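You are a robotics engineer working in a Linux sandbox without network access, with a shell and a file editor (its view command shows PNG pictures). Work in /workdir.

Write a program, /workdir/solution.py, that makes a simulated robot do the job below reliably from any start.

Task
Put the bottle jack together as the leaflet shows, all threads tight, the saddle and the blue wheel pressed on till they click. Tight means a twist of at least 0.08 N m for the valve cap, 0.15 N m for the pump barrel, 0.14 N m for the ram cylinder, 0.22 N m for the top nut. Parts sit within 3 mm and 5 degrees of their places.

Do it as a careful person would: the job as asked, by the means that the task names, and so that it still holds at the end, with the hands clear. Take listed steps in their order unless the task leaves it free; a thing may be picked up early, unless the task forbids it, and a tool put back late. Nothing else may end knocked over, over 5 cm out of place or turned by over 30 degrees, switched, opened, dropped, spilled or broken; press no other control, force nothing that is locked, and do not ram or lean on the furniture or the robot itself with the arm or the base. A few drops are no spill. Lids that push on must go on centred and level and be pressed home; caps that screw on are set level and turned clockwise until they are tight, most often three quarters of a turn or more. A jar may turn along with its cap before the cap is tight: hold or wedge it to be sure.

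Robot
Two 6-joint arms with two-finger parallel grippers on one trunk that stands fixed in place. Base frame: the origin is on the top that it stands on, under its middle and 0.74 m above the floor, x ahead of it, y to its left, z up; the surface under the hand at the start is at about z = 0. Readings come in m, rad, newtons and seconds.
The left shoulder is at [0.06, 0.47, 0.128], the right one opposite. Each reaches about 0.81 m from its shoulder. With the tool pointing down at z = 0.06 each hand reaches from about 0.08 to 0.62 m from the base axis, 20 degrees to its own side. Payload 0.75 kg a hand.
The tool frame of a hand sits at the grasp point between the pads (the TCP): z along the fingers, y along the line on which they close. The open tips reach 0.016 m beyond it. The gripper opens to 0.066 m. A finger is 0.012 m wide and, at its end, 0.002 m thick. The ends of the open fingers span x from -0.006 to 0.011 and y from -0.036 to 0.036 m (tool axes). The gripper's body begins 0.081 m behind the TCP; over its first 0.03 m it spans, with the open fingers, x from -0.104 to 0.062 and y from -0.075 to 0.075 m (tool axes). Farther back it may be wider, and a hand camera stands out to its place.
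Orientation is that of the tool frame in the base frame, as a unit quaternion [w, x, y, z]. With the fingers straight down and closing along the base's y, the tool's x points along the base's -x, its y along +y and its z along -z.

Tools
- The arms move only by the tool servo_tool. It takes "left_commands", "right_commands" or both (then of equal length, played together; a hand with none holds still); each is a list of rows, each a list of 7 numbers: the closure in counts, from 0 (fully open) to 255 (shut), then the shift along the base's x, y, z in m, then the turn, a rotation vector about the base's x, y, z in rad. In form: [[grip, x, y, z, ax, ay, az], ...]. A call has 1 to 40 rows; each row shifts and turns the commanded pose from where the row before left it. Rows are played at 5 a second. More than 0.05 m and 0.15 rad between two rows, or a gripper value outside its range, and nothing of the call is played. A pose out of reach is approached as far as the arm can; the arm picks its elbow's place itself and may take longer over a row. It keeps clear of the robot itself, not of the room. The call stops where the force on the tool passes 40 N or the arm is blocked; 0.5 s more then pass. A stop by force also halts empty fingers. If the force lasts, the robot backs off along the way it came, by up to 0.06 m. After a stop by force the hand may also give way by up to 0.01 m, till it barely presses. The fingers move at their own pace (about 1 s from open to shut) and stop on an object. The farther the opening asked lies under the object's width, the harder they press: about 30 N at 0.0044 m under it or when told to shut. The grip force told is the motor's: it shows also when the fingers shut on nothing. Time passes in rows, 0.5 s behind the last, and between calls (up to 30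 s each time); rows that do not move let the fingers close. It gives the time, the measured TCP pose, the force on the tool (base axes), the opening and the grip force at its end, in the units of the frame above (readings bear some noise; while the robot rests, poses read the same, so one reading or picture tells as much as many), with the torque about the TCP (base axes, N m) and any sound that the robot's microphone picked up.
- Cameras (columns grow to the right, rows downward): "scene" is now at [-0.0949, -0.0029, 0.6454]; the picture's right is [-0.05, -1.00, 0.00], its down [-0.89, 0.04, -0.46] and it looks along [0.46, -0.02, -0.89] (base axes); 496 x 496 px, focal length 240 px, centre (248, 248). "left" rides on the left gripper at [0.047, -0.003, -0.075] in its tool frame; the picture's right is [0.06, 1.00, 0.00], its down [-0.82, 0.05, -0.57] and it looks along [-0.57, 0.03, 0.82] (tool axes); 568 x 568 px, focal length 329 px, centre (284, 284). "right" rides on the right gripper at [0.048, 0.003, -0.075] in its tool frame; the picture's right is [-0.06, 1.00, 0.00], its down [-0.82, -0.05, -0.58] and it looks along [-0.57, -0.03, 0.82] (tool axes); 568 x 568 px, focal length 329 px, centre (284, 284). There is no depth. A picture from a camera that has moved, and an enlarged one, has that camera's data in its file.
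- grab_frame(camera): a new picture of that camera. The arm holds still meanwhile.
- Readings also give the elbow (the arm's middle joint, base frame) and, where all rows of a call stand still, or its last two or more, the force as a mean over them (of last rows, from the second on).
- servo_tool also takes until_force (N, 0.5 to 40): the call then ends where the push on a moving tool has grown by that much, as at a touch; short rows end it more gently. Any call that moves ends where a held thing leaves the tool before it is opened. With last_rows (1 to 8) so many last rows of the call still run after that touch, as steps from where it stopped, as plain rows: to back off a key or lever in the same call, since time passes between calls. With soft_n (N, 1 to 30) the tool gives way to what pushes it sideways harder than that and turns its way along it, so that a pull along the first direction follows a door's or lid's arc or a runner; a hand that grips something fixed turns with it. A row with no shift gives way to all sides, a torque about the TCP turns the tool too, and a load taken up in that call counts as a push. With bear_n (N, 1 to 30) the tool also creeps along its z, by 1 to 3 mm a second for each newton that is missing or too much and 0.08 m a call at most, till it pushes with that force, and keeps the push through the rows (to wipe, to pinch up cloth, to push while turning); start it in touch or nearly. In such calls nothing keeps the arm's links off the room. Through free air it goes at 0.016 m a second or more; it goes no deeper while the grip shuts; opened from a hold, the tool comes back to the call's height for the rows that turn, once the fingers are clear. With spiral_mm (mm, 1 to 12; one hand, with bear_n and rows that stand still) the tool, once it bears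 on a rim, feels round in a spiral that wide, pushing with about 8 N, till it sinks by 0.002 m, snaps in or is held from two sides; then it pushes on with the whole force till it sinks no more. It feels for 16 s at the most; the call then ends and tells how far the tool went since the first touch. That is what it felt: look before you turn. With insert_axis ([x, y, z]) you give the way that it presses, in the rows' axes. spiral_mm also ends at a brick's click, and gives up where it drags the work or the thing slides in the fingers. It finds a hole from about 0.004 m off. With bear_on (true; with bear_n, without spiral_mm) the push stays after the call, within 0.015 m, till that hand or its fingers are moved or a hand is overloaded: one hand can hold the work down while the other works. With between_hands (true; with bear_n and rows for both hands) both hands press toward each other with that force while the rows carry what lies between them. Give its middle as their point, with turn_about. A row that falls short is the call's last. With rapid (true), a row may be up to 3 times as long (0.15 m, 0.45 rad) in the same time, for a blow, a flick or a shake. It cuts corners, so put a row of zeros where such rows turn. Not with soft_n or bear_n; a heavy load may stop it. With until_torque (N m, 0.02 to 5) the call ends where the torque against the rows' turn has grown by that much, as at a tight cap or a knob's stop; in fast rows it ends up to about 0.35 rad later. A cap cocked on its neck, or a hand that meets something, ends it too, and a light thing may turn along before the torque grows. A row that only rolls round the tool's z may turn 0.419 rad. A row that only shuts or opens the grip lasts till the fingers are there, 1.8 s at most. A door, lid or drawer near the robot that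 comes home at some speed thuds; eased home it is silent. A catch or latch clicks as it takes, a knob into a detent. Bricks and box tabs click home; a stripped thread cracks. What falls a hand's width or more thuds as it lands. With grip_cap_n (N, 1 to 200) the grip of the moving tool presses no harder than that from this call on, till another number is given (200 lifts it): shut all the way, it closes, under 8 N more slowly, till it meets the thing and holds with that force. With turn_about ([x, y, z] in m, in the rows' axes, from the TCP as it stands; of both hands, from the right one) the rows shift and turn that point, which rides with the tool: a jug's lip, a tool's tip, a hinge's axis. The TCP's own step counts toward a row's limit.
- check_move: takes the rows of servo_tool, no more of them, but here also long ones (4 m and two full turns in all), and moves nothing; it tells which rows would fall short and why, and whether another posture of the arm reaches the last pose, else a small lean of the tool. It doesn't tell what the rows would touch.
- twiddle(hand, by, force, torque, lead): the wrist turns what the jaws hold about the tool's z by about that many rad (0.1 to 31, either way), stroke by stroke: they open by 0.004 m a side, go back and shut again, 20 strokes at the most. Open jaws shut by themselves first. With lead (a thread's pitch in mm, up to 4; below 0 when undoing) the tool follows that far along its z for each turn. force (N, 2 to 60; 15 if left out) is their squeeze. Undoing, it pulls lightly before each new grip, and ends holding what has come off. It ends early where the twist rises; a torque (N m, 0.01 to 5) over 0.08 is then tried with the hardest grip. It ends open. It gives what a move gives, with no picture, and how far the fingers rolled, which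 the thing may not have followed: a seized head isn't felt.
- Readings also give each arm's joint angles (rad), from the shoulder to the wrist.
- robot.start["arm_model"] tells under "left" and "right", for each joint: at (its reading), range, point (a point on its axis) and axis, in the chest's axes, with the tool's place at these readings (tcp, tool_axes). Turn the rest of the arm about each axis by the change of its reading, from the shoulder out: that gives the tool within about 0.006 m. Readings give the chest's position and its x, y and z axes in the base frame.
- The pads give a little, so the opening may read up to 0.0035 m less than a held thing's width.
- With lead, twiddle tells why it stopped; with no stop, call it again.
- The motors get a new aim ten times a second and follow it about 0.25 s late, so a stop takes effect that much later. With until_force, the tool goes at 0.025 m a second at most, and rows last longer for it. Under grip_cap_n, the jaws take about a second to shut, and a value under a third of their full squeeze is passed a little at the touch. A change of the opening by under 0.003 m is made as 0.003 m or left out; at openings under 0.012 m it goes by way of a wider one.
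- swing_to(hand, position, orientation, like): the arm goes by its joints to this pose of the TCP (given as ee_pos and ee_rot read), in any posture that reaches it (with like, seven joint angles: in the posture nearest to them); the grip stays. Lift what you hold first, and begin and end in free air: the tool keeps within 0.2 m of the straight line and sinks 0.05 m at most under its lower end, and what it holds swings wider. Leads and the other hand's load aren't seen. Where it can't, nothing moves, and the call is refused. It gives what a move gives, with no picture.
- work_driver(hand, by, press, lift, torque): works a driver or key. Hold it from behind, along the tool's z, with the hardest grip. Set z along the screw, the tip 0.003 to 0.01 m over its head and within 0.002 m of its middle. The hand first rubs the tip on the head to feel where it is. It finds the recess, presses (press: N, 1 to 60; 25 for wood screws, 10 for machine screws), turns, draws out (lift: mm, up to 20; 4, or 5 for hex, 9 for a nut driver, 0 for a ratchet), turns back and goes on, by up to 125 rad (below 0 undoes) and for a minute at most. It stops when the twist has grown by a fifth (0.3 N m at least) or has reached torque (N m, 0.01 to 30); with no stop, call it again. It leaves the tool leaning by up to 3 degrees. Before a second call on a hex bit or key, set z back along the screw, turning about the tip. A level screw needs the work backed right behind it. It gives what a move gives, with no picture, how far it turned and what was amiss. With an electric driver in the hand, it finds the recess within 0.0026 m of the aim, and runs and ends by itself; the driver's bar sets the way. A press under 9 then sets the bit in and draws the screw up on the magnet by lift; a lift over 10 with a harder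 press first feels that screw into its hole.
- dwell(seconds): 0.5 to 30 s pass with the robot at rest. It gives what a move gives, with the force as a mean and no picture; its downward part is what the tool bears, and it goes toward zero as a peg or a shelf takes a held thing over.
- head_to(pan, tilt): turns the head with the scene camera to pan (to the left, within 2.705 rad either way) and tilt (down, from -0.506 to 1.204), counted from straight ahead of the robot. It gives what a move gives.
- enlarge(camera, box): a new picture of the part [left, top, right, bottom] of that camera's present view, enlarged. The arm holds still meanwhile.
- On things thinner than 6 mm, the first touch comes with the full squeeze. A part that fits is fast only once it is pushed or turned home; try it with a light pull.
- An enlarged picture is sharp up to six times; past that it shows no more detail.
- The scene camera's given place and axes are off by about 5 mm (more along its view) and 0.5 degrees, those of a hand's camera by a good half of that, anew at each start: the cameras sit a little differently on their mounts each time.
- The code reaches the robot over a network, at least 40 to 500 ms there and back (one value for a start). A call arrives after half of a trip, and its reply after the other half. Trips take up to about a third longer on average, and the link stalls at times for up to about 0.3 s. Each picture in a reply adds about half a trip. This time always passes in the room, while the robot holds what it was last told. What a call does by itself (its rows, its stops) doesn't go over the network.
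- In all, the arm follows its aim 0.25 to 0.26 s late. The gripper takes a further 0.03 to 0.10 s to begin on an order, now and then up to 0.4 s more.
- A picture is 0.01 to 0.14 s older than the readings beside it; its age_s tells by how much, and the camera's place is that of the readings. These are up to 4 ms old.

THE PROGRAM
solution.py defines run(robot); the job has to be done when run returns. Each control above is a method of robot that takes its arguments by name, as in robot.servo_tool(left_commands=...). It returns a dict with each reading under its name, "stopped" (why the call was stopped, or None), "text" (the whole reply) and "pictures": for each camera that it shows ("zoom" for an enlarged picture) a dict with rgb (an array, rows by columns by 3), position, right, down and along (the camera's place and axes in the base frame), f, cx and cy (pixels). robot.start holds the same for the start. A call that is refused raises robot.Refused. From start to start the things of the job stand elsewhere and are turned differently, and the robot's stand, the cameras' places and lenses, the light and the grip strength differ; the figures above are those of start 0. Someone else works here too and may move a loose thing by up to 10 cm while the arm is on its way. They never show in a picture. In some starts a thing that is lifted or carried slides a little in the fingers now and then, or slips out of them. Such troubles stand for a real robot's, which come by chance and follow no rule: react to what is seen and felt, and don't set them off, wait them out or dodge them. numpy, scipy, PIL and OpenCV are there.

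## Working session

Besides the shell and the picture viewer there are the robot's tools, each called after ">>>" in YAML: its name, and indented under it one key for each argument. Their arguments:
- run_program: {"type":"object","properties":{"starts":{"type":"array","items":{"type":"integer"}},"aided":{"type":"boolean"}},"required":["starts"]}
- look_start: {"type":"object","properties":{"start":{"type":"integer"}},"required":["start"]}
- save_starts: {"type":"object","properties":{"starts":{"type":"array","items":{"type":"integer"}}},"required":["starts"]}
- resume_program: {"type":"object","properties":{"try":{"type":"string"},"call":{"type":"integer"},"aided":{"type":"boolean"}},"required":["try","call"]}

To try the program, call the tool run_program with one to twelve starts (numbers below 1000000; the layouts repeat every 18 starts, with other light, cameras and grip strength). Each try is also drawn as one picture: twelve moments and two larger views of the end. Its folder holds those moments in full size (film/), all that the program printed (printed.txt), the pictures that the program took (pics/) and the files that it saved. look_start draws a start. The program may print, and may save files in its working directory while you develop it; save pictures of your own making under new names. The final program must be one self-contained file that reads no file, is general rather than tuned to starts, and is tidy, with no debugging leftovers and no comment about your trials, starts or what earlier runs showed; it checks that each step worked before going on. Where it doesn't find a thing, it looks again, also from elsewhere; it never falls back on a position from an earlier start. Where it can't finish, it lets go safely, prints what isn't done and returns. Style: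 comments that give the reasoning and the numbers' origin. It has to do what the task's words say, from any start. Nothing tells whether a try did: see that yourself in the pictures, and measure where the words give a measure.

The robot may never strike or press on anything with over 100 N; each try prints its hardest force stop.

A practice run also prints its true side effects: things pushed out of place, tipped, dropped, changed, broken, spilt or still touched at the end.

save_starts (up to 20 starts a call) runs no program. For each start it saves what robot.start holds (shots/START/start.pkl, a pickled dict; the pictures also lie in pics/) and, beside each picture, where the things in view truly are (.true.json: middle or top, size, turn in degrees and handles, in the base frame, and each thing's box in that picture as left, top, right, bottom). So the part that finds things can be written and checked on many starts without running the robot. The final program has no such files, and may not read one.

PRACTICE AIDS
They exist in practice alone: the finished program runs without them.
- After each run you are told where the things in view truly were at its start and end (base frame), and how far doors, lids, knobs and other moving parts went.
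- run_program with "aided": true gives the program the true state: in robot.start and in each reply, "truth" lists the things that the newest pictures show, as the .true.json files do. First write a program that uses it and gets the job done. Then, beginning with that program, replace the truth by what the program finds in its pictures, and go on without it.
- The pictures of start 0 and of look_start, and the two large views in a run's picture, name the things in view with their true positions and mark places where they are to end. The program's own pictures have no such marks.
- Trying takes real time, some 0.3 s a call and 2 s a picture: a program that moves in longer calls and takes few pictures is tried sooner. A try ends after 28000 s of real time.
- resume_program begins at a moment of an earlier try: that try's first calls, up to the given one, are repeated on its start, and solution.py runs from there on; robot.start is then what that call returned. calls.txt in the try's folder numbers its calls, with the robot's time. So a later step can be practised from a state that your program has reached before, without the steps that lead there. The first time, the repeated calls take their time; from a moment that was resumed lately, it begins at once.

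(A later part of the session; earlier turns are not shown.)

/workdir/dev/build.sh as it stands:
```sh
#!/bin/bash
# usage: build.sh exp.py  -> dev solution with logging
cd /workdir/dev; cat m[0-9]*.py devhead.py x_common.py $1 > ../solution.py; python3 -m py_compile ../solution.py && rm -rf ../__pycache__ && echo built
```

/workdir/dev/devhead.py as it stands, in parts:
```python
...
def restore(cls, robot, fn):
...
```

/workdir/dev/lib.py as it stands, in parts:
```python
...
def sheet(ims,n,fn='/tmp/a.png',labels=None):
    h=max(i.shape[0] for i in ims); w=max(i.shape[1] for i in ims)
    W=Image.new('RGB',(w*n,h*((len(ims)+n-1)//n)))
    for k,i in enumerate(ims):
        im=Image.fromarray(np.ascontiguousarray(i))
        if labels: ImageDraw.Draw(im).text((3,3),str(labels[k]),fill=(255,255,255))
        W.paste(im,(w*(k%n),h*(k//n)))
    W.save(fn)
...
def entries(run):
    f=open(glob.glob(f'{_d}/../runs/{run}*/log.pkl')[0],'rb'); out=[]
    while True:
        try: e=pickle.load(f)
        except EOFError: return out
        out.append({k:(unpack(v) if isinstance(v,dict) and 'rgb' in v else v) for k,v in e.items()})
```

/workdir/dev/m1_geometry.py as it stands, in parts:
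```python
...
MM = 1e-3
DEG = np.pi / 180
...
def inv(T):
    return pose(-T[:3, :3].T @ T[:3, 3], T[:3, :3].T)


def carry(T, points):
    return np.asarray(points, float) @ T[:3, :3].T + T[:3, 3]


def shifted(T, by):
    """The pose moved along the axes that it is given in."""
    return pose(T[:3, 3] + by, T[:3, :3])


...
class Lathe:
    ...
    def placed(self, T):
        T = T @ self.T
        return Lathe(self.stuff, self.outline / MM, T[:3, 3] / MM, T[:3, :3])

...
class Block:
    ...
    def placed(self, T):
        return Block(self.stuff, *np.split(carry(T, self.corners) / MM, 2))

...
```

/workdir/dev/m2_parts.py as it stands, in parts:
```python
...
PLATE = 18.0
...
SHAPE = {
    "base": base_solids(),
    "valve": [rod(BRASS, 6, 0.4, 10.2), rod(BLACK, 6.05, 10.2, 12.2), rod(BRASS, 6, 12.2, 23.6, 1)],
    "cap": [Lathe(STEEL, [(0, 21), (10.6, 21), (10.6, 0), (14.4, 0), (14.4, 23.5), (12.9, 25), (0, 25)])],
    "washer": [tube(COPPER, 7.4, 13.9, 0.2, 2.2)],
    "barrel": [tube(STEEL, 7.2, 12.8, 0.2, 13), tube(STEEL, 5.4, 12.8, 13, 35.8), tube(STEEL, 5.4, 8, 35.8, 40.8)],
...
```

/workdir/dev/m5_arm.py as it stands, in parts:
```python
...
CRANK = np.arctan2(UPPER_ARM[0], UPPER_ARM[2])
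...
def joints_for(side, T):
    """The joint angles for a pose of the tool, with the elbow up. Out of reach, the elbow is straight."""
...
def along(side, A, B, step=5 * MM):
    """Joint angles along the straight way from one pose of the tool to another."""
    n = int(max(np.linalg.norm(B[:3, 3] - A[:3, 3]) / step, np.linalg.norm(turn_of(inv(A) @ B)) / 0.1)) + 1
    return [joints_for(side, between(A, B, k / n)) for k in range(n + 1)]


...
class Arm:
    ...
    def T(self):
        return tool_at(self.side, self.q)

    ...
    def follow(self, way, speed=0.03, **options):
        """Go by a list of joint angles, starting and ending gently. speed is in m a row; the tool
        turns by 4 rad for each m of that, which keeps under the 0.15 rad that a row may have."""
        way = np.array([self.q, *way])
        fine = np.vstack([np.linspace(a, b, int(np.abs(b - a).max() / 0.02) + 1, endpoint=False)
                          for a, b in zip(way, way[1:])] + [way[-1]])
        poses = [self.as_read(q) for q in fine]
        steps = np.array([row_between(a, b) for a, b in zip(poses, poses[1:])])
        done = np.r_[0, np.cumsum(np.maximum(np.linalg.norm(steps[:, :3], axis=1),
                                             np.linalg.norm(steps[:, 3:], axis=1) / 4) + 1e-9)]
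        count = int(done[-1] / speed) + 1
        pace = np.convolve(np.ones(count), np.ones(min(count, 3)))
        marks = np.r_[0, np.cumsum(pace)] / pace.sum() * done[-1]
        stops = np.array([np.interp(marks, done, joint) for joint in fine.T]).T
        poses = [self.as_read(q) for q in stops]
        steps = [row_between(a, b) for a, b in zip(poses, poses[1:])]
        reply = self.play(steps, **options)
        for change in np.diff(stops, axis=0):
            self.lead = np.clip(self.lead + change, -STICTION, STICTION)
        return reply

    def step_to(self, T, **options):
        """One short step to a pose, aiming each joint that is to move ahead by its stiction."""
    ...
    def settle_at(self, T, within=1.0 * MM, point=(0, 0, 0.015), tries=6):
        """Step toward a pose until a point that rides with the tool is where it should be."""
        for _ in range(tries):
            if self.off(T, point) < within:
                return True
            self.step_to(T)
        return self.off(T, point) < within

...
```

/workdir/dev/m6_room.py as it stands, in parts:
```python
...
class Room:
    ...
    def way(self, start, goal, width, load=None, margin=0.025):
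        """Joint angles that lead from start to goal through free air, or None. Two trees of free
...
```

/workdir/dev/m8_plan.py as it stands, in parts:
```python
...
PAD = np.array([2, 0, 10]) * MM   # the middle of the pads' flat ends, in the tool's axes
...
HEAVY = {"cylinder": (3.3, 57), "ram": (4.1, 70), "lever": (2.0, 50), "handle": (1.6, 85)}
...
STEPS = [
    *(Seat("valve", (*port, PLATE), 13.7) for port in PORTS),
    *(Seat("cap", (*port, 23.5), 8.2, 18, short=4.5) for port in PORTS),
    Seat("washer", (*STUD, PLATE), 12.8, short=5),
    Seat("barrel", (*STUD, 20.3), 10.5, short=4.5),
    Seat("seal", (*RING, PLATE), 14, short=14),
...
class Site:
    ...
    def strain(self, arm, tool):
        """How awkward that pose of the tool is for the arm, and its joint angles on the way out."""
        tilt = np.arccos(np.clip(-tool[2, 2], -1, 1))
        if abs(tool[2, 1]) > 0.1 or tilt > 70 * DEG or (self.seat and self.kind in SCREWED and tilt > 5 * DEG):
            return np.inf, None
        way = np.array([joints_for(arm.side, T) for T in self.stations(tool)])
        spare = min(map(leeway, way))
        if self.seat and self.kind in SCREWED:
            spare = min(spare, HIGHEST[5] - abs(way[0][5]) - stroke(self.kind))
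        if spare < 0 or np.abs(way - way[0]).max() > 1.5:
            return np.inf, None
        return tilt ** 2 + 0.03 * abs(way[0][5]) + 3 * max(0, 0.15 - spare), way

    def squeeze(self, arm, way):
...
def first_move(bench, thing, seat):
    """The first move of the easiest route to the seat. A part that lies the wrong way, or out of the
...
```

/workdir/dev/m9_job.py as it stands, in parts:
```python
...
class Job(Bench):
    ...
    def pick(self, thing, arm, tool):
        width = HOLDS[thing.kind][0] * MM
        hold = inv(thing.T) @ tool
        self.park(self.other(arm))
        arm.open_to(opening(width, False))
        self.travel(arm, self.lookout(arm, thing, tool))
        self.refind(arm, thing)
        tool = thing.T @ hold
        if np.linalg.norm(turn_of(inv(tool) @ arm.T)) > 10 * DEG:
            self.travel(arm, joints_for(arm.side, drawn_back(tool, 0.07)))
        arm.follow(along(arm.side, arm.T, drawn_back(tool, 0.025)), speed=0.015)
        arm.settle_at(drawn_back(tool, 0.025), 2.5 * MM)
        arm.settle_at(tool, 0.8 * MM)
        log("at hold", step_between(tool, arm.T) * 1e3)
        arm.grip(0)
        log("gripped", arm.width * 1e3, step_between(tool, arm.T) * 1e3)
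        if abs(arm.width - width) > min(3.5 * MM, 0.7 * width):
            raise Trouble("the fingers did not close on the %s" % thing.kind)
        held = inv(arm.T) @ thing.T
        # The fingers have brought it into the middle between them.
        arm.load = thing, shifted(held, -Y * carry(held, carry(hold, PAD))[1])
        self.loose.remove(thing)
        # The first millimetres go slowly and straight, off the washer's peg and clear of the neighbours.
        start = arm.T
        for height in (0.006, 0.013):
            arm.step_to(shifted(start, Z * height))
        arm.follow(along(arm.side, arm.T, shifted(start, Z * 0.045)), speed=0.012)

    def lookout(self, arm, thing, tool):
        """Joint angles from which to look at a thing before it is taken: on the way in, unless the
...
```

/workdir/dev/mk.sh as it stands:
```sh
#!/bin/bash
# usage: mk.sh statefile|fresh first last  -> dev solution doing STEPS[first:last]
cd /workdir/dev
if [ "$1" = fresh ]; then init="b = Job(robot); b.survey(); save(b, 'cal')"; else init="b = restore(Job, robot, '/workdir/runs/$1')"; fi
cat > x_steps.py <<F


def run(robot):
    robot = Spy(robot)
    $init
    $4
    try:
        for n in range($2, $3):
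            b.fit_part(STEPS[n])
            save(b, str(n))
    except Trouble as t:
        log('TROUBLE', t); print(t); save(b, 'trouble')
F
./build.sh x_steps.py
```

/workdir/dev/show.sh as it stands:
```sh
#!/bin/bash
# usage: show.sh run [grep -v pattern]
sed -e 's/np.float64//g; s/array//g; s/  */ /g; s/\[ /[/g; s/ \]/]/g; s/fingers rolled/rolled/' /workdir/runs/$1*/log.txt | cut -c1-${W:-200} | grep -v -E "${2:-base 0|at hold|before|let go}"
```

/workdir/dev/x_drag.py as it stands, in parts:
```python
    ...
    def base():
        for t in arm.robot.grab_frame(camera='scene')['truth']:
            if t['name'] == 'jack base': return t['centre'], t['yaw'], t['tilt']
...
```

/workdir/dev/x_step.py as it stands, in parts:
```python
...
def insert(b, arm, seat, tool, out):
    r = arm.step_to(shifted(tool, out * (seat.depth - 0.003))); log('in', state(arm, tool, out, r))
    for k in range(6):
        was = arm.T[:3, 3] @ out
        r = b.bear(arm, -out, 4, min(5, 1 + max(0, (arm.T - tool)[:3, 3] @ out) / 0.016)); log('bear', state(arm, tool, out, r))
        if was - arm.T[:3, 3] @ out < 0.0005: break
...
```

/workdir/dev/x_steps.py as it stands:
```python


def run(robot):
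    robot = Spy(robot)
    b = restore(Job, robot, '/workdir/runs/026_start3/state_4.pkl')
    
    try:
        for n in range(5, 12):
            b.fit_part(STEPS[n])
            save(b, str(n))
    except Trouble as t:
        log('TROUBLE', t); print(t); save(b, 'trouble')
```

```bash
cd /workdir/dev; export OMP_NUM_THREADS=1
python3 - <<'E'
def sub(fn, a, b):
    s=open(fn).read(); assert s.count(a)==1, (fn,a,s.count(a)); open(fn,'w').write(s.replace(a,b))
sub('m8_plan.py','''        if spare < 0 or np.abs(way - way[0]).max() > 1.5:
            return np.inf, None
        return tilt ** 2 + 0.03 * abs(way[0][5]) + 3 * max(0, 0.15 - spare), way
''','''        # A load makes the arm hang, so that its aim is straighter than the elbow is.
        weight, bend = HEAVY.get(self.kind, (0, 0))[0], way[:, 2].min() - CRANK
        if spare < 0 or bend < 0.4 + 0.05 * weight or np.abs(way - way[0]).max() > 1.5:
            return np.inf, None
        stretch = (1 + 3 * weight) * max(0, 0.95 - bend) ** 2
        return tilt ** 2 + stretch + 0.03 * abs(way[0][5]) + 3 * max(0, 0.15 - spare), way
''')
sub('m5_arm.py','''        turns by 4 rad for each m of that, which keeps under the 0.15 rad that a row may have."""''','''        turns by 4 rad for each m of that, which keeps under the 0.15 rad that a row may have. A nearly
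        straight elbow goes slowly, as its friction reads as a large force then."""''')
sub('m5_arm.py','''        done = np.r_[0, np.cumsum(np.maximum(np.linalg.norm(steps[:, :3], axis=1),
                                             np.linalg.norm(steps[:, 3:], axis=1) / 4) + 1e-9)]
''','''        elbow = np.abs(np.diff(fine[:, 2])) * 0.35 / np.maximum(fine[1:, 2] - CRANK, 0.4) ** 2
        lengths = [np.linalg.norm(steps[:, :3], axis=1), np.linalg.norm(steps[:, 3:], axis=1) / 4, elbow]
        done = np.r_[0, np.cumsum(np.max(lengths, axis=0) + 1e-9)]
''')
sub('m9_job.py','''        for height in (0.006, 0.013):
            arm.step_to(shifted(start, Z * height))
        arm.follow(along(arm.side, arm.T, shifted(start, Z * 0.045)), speed=0.012)
''','''        for height in (0.006, 0.013):
            arm.step_to(shifted(start, Z * height))
        # Under a load the arm trails its aim by centimetres.
        arm.settle_at(shifted(start, Z * 0.04), 6 * MM)
''')
E
cat > /tmp/t6.py <<'E'
import sys; sys.path.insert(0,'/workdir/dev')
from lib import *
b=restore(Job,None,'/workdir/runs/028_start3/state_6.pkl')
for seat in STEPS[7:]:
    t=[t for t in b.loose if t.kind==seat.kind][0]
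    for k in range(4):
        t0=time.time()
        try: m=first_move(b,t,seat)
        except Trouble as e: print(e); break
        print(seat.kind,'%.2f'%m.cost,m.arm.side,[round(np.arccos(np.clip(-T[2, 2], -1, 1)) / DEG) for T in (m.take, m.leave)],[round(joints_for(m.arm.side,T)[2]-CRANK,2) for T in (m.take,m.leave)],m.goal.T[:3,3]*1e3,carry(inv(m.start.T) @ m.take, PAD) * 1e3,'%.1fs'%(time.time()-t0))
        t.T=m.goal.T
        if m.goal.seat: break
    b.loose.remove(t); b.base.fitted+=[s.placed(seat.T) for s in SHAPE[seat.kind]]
E
python3 /tmp/t6.py
```

```text
cylinder 1.65 left [30, 60] [np.float64(1.9), np.float64(2.2)] [125. 175.   0.] [ 0. -0. 62.] 2.7s
cylinder 0.01 left [0, 0] [np.float64(1.89), np.float64(1.26)] [281.79  84.54  18.  ] [  0.  -0. 100.] 0.2s
ram 1.85 right [45, 45] [np.float64(1.47), np.float64(1.31)] [281.79  84.54  18.  ] [ -0.   0. 126.] 0.5s
tank 0.09 left [0, 0] [np.float64(1.97), np.float64(1.31)] [281.79  84.54  23.  ] [ 0. -0. 72.] 0.3s
seal 0.50 left [0, 0] [np.float64(1.72), np.float64(1.27)] [281.79  84.54 107.5 ] [-23.76   6.37   4.  ] 2.2s
nut 0.06 left [0, 0] [np.float64(2.28), np.float64(1.24)] [281.79  84.54 112.5 ] [ 0. -0. 14.] 0.1s
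wheel 0.28 right [15, 15] [np.float64(1.75), np.float64(1.25)] [249.21   2.37  22.3 ] [-0.   0.  11.5] 0.5s
saddle 0.16 left [0, 0] [np.float64(1.48), np.float64(1.15)] [281.79  84.54 154.5 ] [-0.   0.  10.5] 1.1s
spring 0.20 right [15, 15] [np.float64(1.76), np.float64(1.29)] [282.26  -7.46  56.  ] [-0.  -0.  14.5] 1.1s
plunger 0.39 left [0, 0] [np.float64(0.83), np.float64(0.84)] [282.26  -7.46  40.5 ] [-0.  0. 40.] 0.6s
lever 0.47 right [15, 15] [np.float64(1.29), np.float64(1.25)] [282.    43.54  93.  ] [ 0.  0. 52.] 0.2s
pin 1.07 left [30, 30] [np.float64(0.94), np.float64(1.37)] [301.54  34.64  93.  ] [ 0. -0. 46.] 0.1s
handle 0.60 right [0, 0] [np.float64(1.82), np.float64(1.48)] [282.36 -27.46  93.  ] [ 0. -0. 95.] 0.1s
```

```bash
cd /workdir/dev; ./mk.sh 028_start3/state_6.pkl 7 19
```

```text
built
```

>>> resume_program:
  try: "028_start3"
  call: 528
  aided: true

```text
start 3: the program ran to its end; ended at 1425 s after 86 calls; force stops 0; side effects: none; picture: runs/031_start3/film.png
truly, at the start (base frame, m): jack base middle [0.279, 0.058, 0.051], turned -90.0 degrees; check valve middle [0.366, 0.176, 0.012], turned -30.0 degrees; copper washer middle [0.428, 0.322, 0.017], turned -96.0 degrees; return spring middle [0.36, -0.166, 0.01], turned -20.0 degrees; pump plunger middle [0.474, 0.128, 0.021], turned -127.0 degrees; tank seal middle [0.461, 0.458, 0.019], turned -96.0 degrees; tank seal middle [0.452, 0.378, 0.019], turned -96.0 degrees; jack ram middle [0.52, -0.152, 0.073], turned -67.0 degrees; oil tank middle [0.351, 0.475, 0.045], turned -175.0 degrees; pump lever middle [0.332, -0.095, 0.009], turned -26.0 degrees; pivot pin middle [0.462, 0.024, 0.01], turned 169.0 degrees; jack handle middle [0.338, -0.255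, 0.011], turned 33.0 degrees; valve cap middle [0.312, 0.394, 0.013], turned 166.0 degrees; valve cap middle [0.265, 0.199, 0.013], turned 84.0 degrees; pump barrel middle [0.449, -0.07, 0.013], turned -138.0 degrees; ram cylinder middle [0.118, 0.239, 0.015], turned 104.0 degrees
truly, at the end (base frame, m): jack base middle [0.28, 0.055, 0.051], turned -90.0 degrees; copper washer middle [0.279, -0.01, 0.019], turned 28.0 degrees; return spring middle [0.36, -0.166, 0.01], turned -20.0 degrees; tank seal middle [0.461, 0.458, 0.019], turned -96.0 degrees; tank seal middle [0.281, 0.081, 0.021], turned -92.0 degrees; jack ram middle [0.52, -0.152, 0.073], turned -67.0 degrees; oil tank middle [0.351, 0.475, 0.045], turned -175.0 degrees; pump lever middle [0.332, -0.095, 0.009], turned -26.0 degrees; pivot pin middle [0.462, 0.024, 0.01], turned 169.0 degrees; jack handle middle [0.338, -0.255, 0.011], turned 33.0 degrees; valve cap middle [0.251, 0.122, 0.036], turned 61.0 degrees; valve cap middle [0.309, 0.122, 0.036], turned 61.0 degrees; pump barrel middle [0.28, -0.01, 0.041], turned 88.0 degrees; ram cylinder middle [0.28, 0.081, 0.076], turned 71.0 degrees; top nut middle [0.214, 0.294, 0.013], turned -81.0 degrees; jack saddle middle [0.177, 0.043, 0.008], turned -84.0 degrees
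the cylinder does not get tight
```

```bash
cd /workdir/dev; ./show.sh 031 'at hold|let go'
```

```text
[528] plan cylinder 1.646 left tilts [30, 60] to [125. 175. 0.] cam [-0.13 -0.48] hold [0. -0. 62.]
[530] refind cylinder 0.973 [-4.54 -4.8 -0.] 1.027
[537] gripped 30.700 [-0.28 -0.11 0.07 -2. -2.48 0.09]
[542] load cylinder 30.700 ((0.79), ([0.88, -0.57, 0.86, -0. , 0.27, 0.])) ((0.77), ([1.34, -0.61, 0.75, 0. , 0.39, -0.01]))
[545] put left -0.7 side [-0.44 -0.78 0.] tilt [-0.04 -0.04 -0.13] F [-1.41 -0.1 0.02] w 30.7 
[547] plan cylinder 0.009 left tilts [0, 0] to [281.79 84.54 18.] cam [-0.71 -0.71] hold [-0. -0. 100.]
[549] refind cylinder 0.945 [0.55 0.67 -0.] 3.394
[555] gripped 31.100 [-0.43 0.65 -0.7 -2.25 -4.86 -1.73]
[560] load cylinder 31.100 ((0.76), ([1.09, -0.62, 1.1 , 0.28, 0.03, -0.])) ((0.78), ([1.05, -0.62, 1.27, 0.33, 0.06, -0.01]))
[560] base 0.636 [-0.19 -0.15 -0.79 -0.29 0.1 0.11]
[566] before 17.200 left -0.6 side [-0.04 -0.39 -0.] tilt [0.09 -0.05 -0.17] F [-1.6 3.7 -5.3] w 31.1 
[567] load cylinder 31.100 ((0.78), ([-0. , -0.02, 0.13, 0.05, 0.01, -0.])) ((0.78), ([-0.03, -0.01, 0.17, 0.06, 0.02, -0.]))
[567] base 0.595 [-0.12 0.06 -0.84 -0.19 0.05 -0.06]
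[573] before 14.200 left -0.7 side [-0.77 -0.66 -0.] tilt [0.18 0.05 0.19] F [2.3 -3.8 -2.] w 31.1 
[574] in left 7.7 side [-1.31 0.47 0.] tilt [0.18 0.05 0.19] F [0.7 -1. -1.4] w 31.1 
[575] bear left -0.7 side [0.46 -1.71 0.] tilt [0.39 -0.65 0.19] F [0.62 -1.09 1.81] w 30.7 
[576] bear left -0.8 side [-0.68 -0.63 0.] tilt [0.21 -0.46 0.09] F [0.25 -0.68 2.74] w 30.7 
[580] twiddle 0 left 1.1 side [0.45 -0.59] rot 144 F [2.7 -5.52 -0.33] w 47.7 rolled: 3.037 | strokes: 2
[584] twiddle 1 left 0.2 side [0.03 -0.39] rot 144 F [1.96 -3.27 -0.47] w 47.7 rolled: 3.037 | strokes: 2
[588] twiddle 2 left -0.1 side [0.79 0.72] rot 144 F [2.89 -4.86 0.03] w 48.5 rolled: 3.037 | strokes: 2
[593] twiddle 3 left 0.7 side [-0.48 0.5] rot 144 F [1.73 -3.35 -1.46] w 48.8 rolled: 3.037 | strokes: 2
[598] twiddle 4 left -0.4 side [0.3 1.01] rot 144 F [0.84 -1.89 -1.4] w 48.5 rolled: 3.037 | strokes: 2
[602] twiddle 5 left -0.4 side [-0.71 1.51] rot 144 F [3.15 -5.96 0.16] w 47.7 rolled: 3.037 | strokes: 2
[606] twiddle 6 left -1.6 side [-0.21 1.22] rot 144 F [3.78 -6.55 0.54] w 48.5 rolled: 3.037 | strokes: 2
[610] twiddle 7 left -0.8 side [0.41 0.32] rot 144 F [3.28 -5.51 0.04] w 48.8 rolled: 3.037 | strokes: 2
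[614] twiddle 8 left -0.2 side [0.32 0.02] rot 144 F [2.53 -4.86 -0.13] w 48.5 rolled: 3.037 | strokes: 2
[614] TROUBLE the cylinder does not get tight
[614] saved trouble
```

```bash
cd /workdir/dev; export OMP_NUM_THREADS=1; ls ../runs/003_start0/pics ../runs/004_start0/pics ../runs/005_start0/pics | head -70 | tr '\n' ' '; cat > /tmp/t7.py <<'E'
import sys; sys.path.insert(0,'/workdir/dev')
from lib import *
E=[e for e in entries('031') if 'pic' in e and e['text'].startswith(('refind','load'))]
ims=[np.clip(e['pic'].raw*1.5,0,255).astype(np.uint8) for e in E]
sheet(ims[:6],3)
E
python3 /tmp/t7.py
```

```text
../runs/003_start0/pics: 000_left.json 000_left.png 000_right.json 000_right.png 000_scene.json 000_scene.png 005_scene.json 005_scene.png 006_zoom.json 006_zoom.png 007_zoom.json 007_zoom.png 008_zoom.json 008_zoom.png 009_zoom.json 009_zoom.png 010_zoom.json 010_zoom.png 012_scene.json 012_scene.png 013_zoom.json 013_zoom.png 014_zoom.json 014_zoom.png 015_zoom.json 015_zoom.png  ../runs/004_start0/pics: 000_left.json 000_left.png 000_right.json 000_right.png 000_scene.json 000_scene.png 003_left.json 003_left.png 007_zoom.json 007_zoom.png 008_zoom.json 008_zoom.png 009_zoom.json 009_zoom.png 010_zoom.json 010_zoom.png 011_zoom.json 011_zoom.png 012_zoom.json 012_zoom.png  ../runs/005_start0/pics: 000_left.json 000_left.png 000_right.json 000_right.png 000_scene.json 000_scene.png 006_left.json 006_left.png 007_zoom.json 007_zoom.png 011_left.json 011_left.png 012_zoom.json 012_zoom.png 016_left.json 016_left.png 017_zoom.json 017_zoom.png 020_left.json 
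```

View /tmp/a.png

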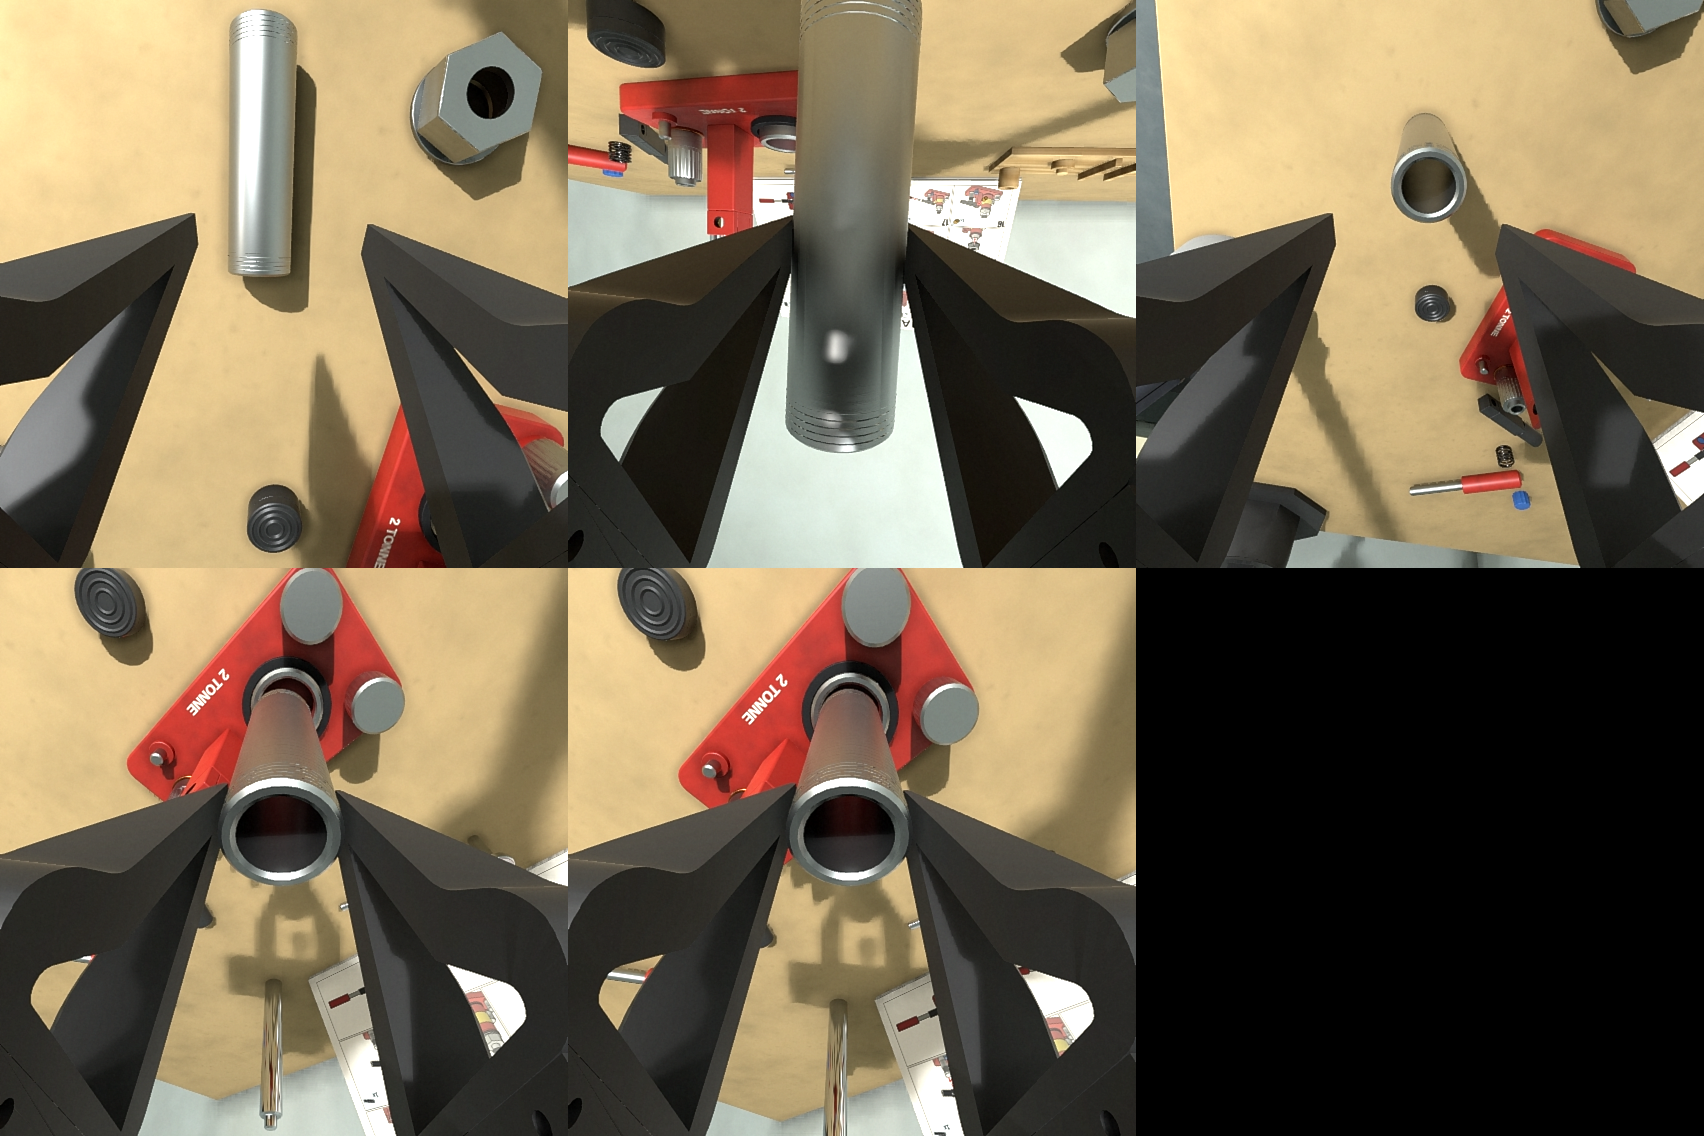

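```bash
cd /workdir; ls dev; wc -l dev/m*.py; ls runs | tail -5
```

```text
ba.py
basefit.pkl
basefit.py
basefit2.py
basefit3.pkl
basefit3.py
build.sh
devhead.py
dims.txt
fing.py
fing2.py
kin.py
kin2.py
layouts.pkl
lib.py
m1_geometry.py
m2_parts.py
m3_vision.py
m4_find.py
m5_arm.py
m6_room.py
m7_bench.py
m8_plan.py
m9_job.py
mk.sh
show.sh
snaps.py
t_dims.py
t_find.py
t_hyst.py
t_plan.py
t_room.py
x_close.py
x_common.py
x_drag.py
x_hook.py
x_probe.py
x_raw.py
x_ring.py
x_step.py
x_steps.py
  257 dev/m1_geometry.py
  143 dev/m2_parts.py
  135 dev/m3_vision.py
  195 dev/m4_find.py
  182 dev/m5_arm.py
  120 dev/m6_room.py
  230 dev/m7_bench.py
  222 dev/m8_plan.py
  275 dev/m9_job.py
 1759 total
027_start3
028_start3
029_start3
030_start3
031_start3
```

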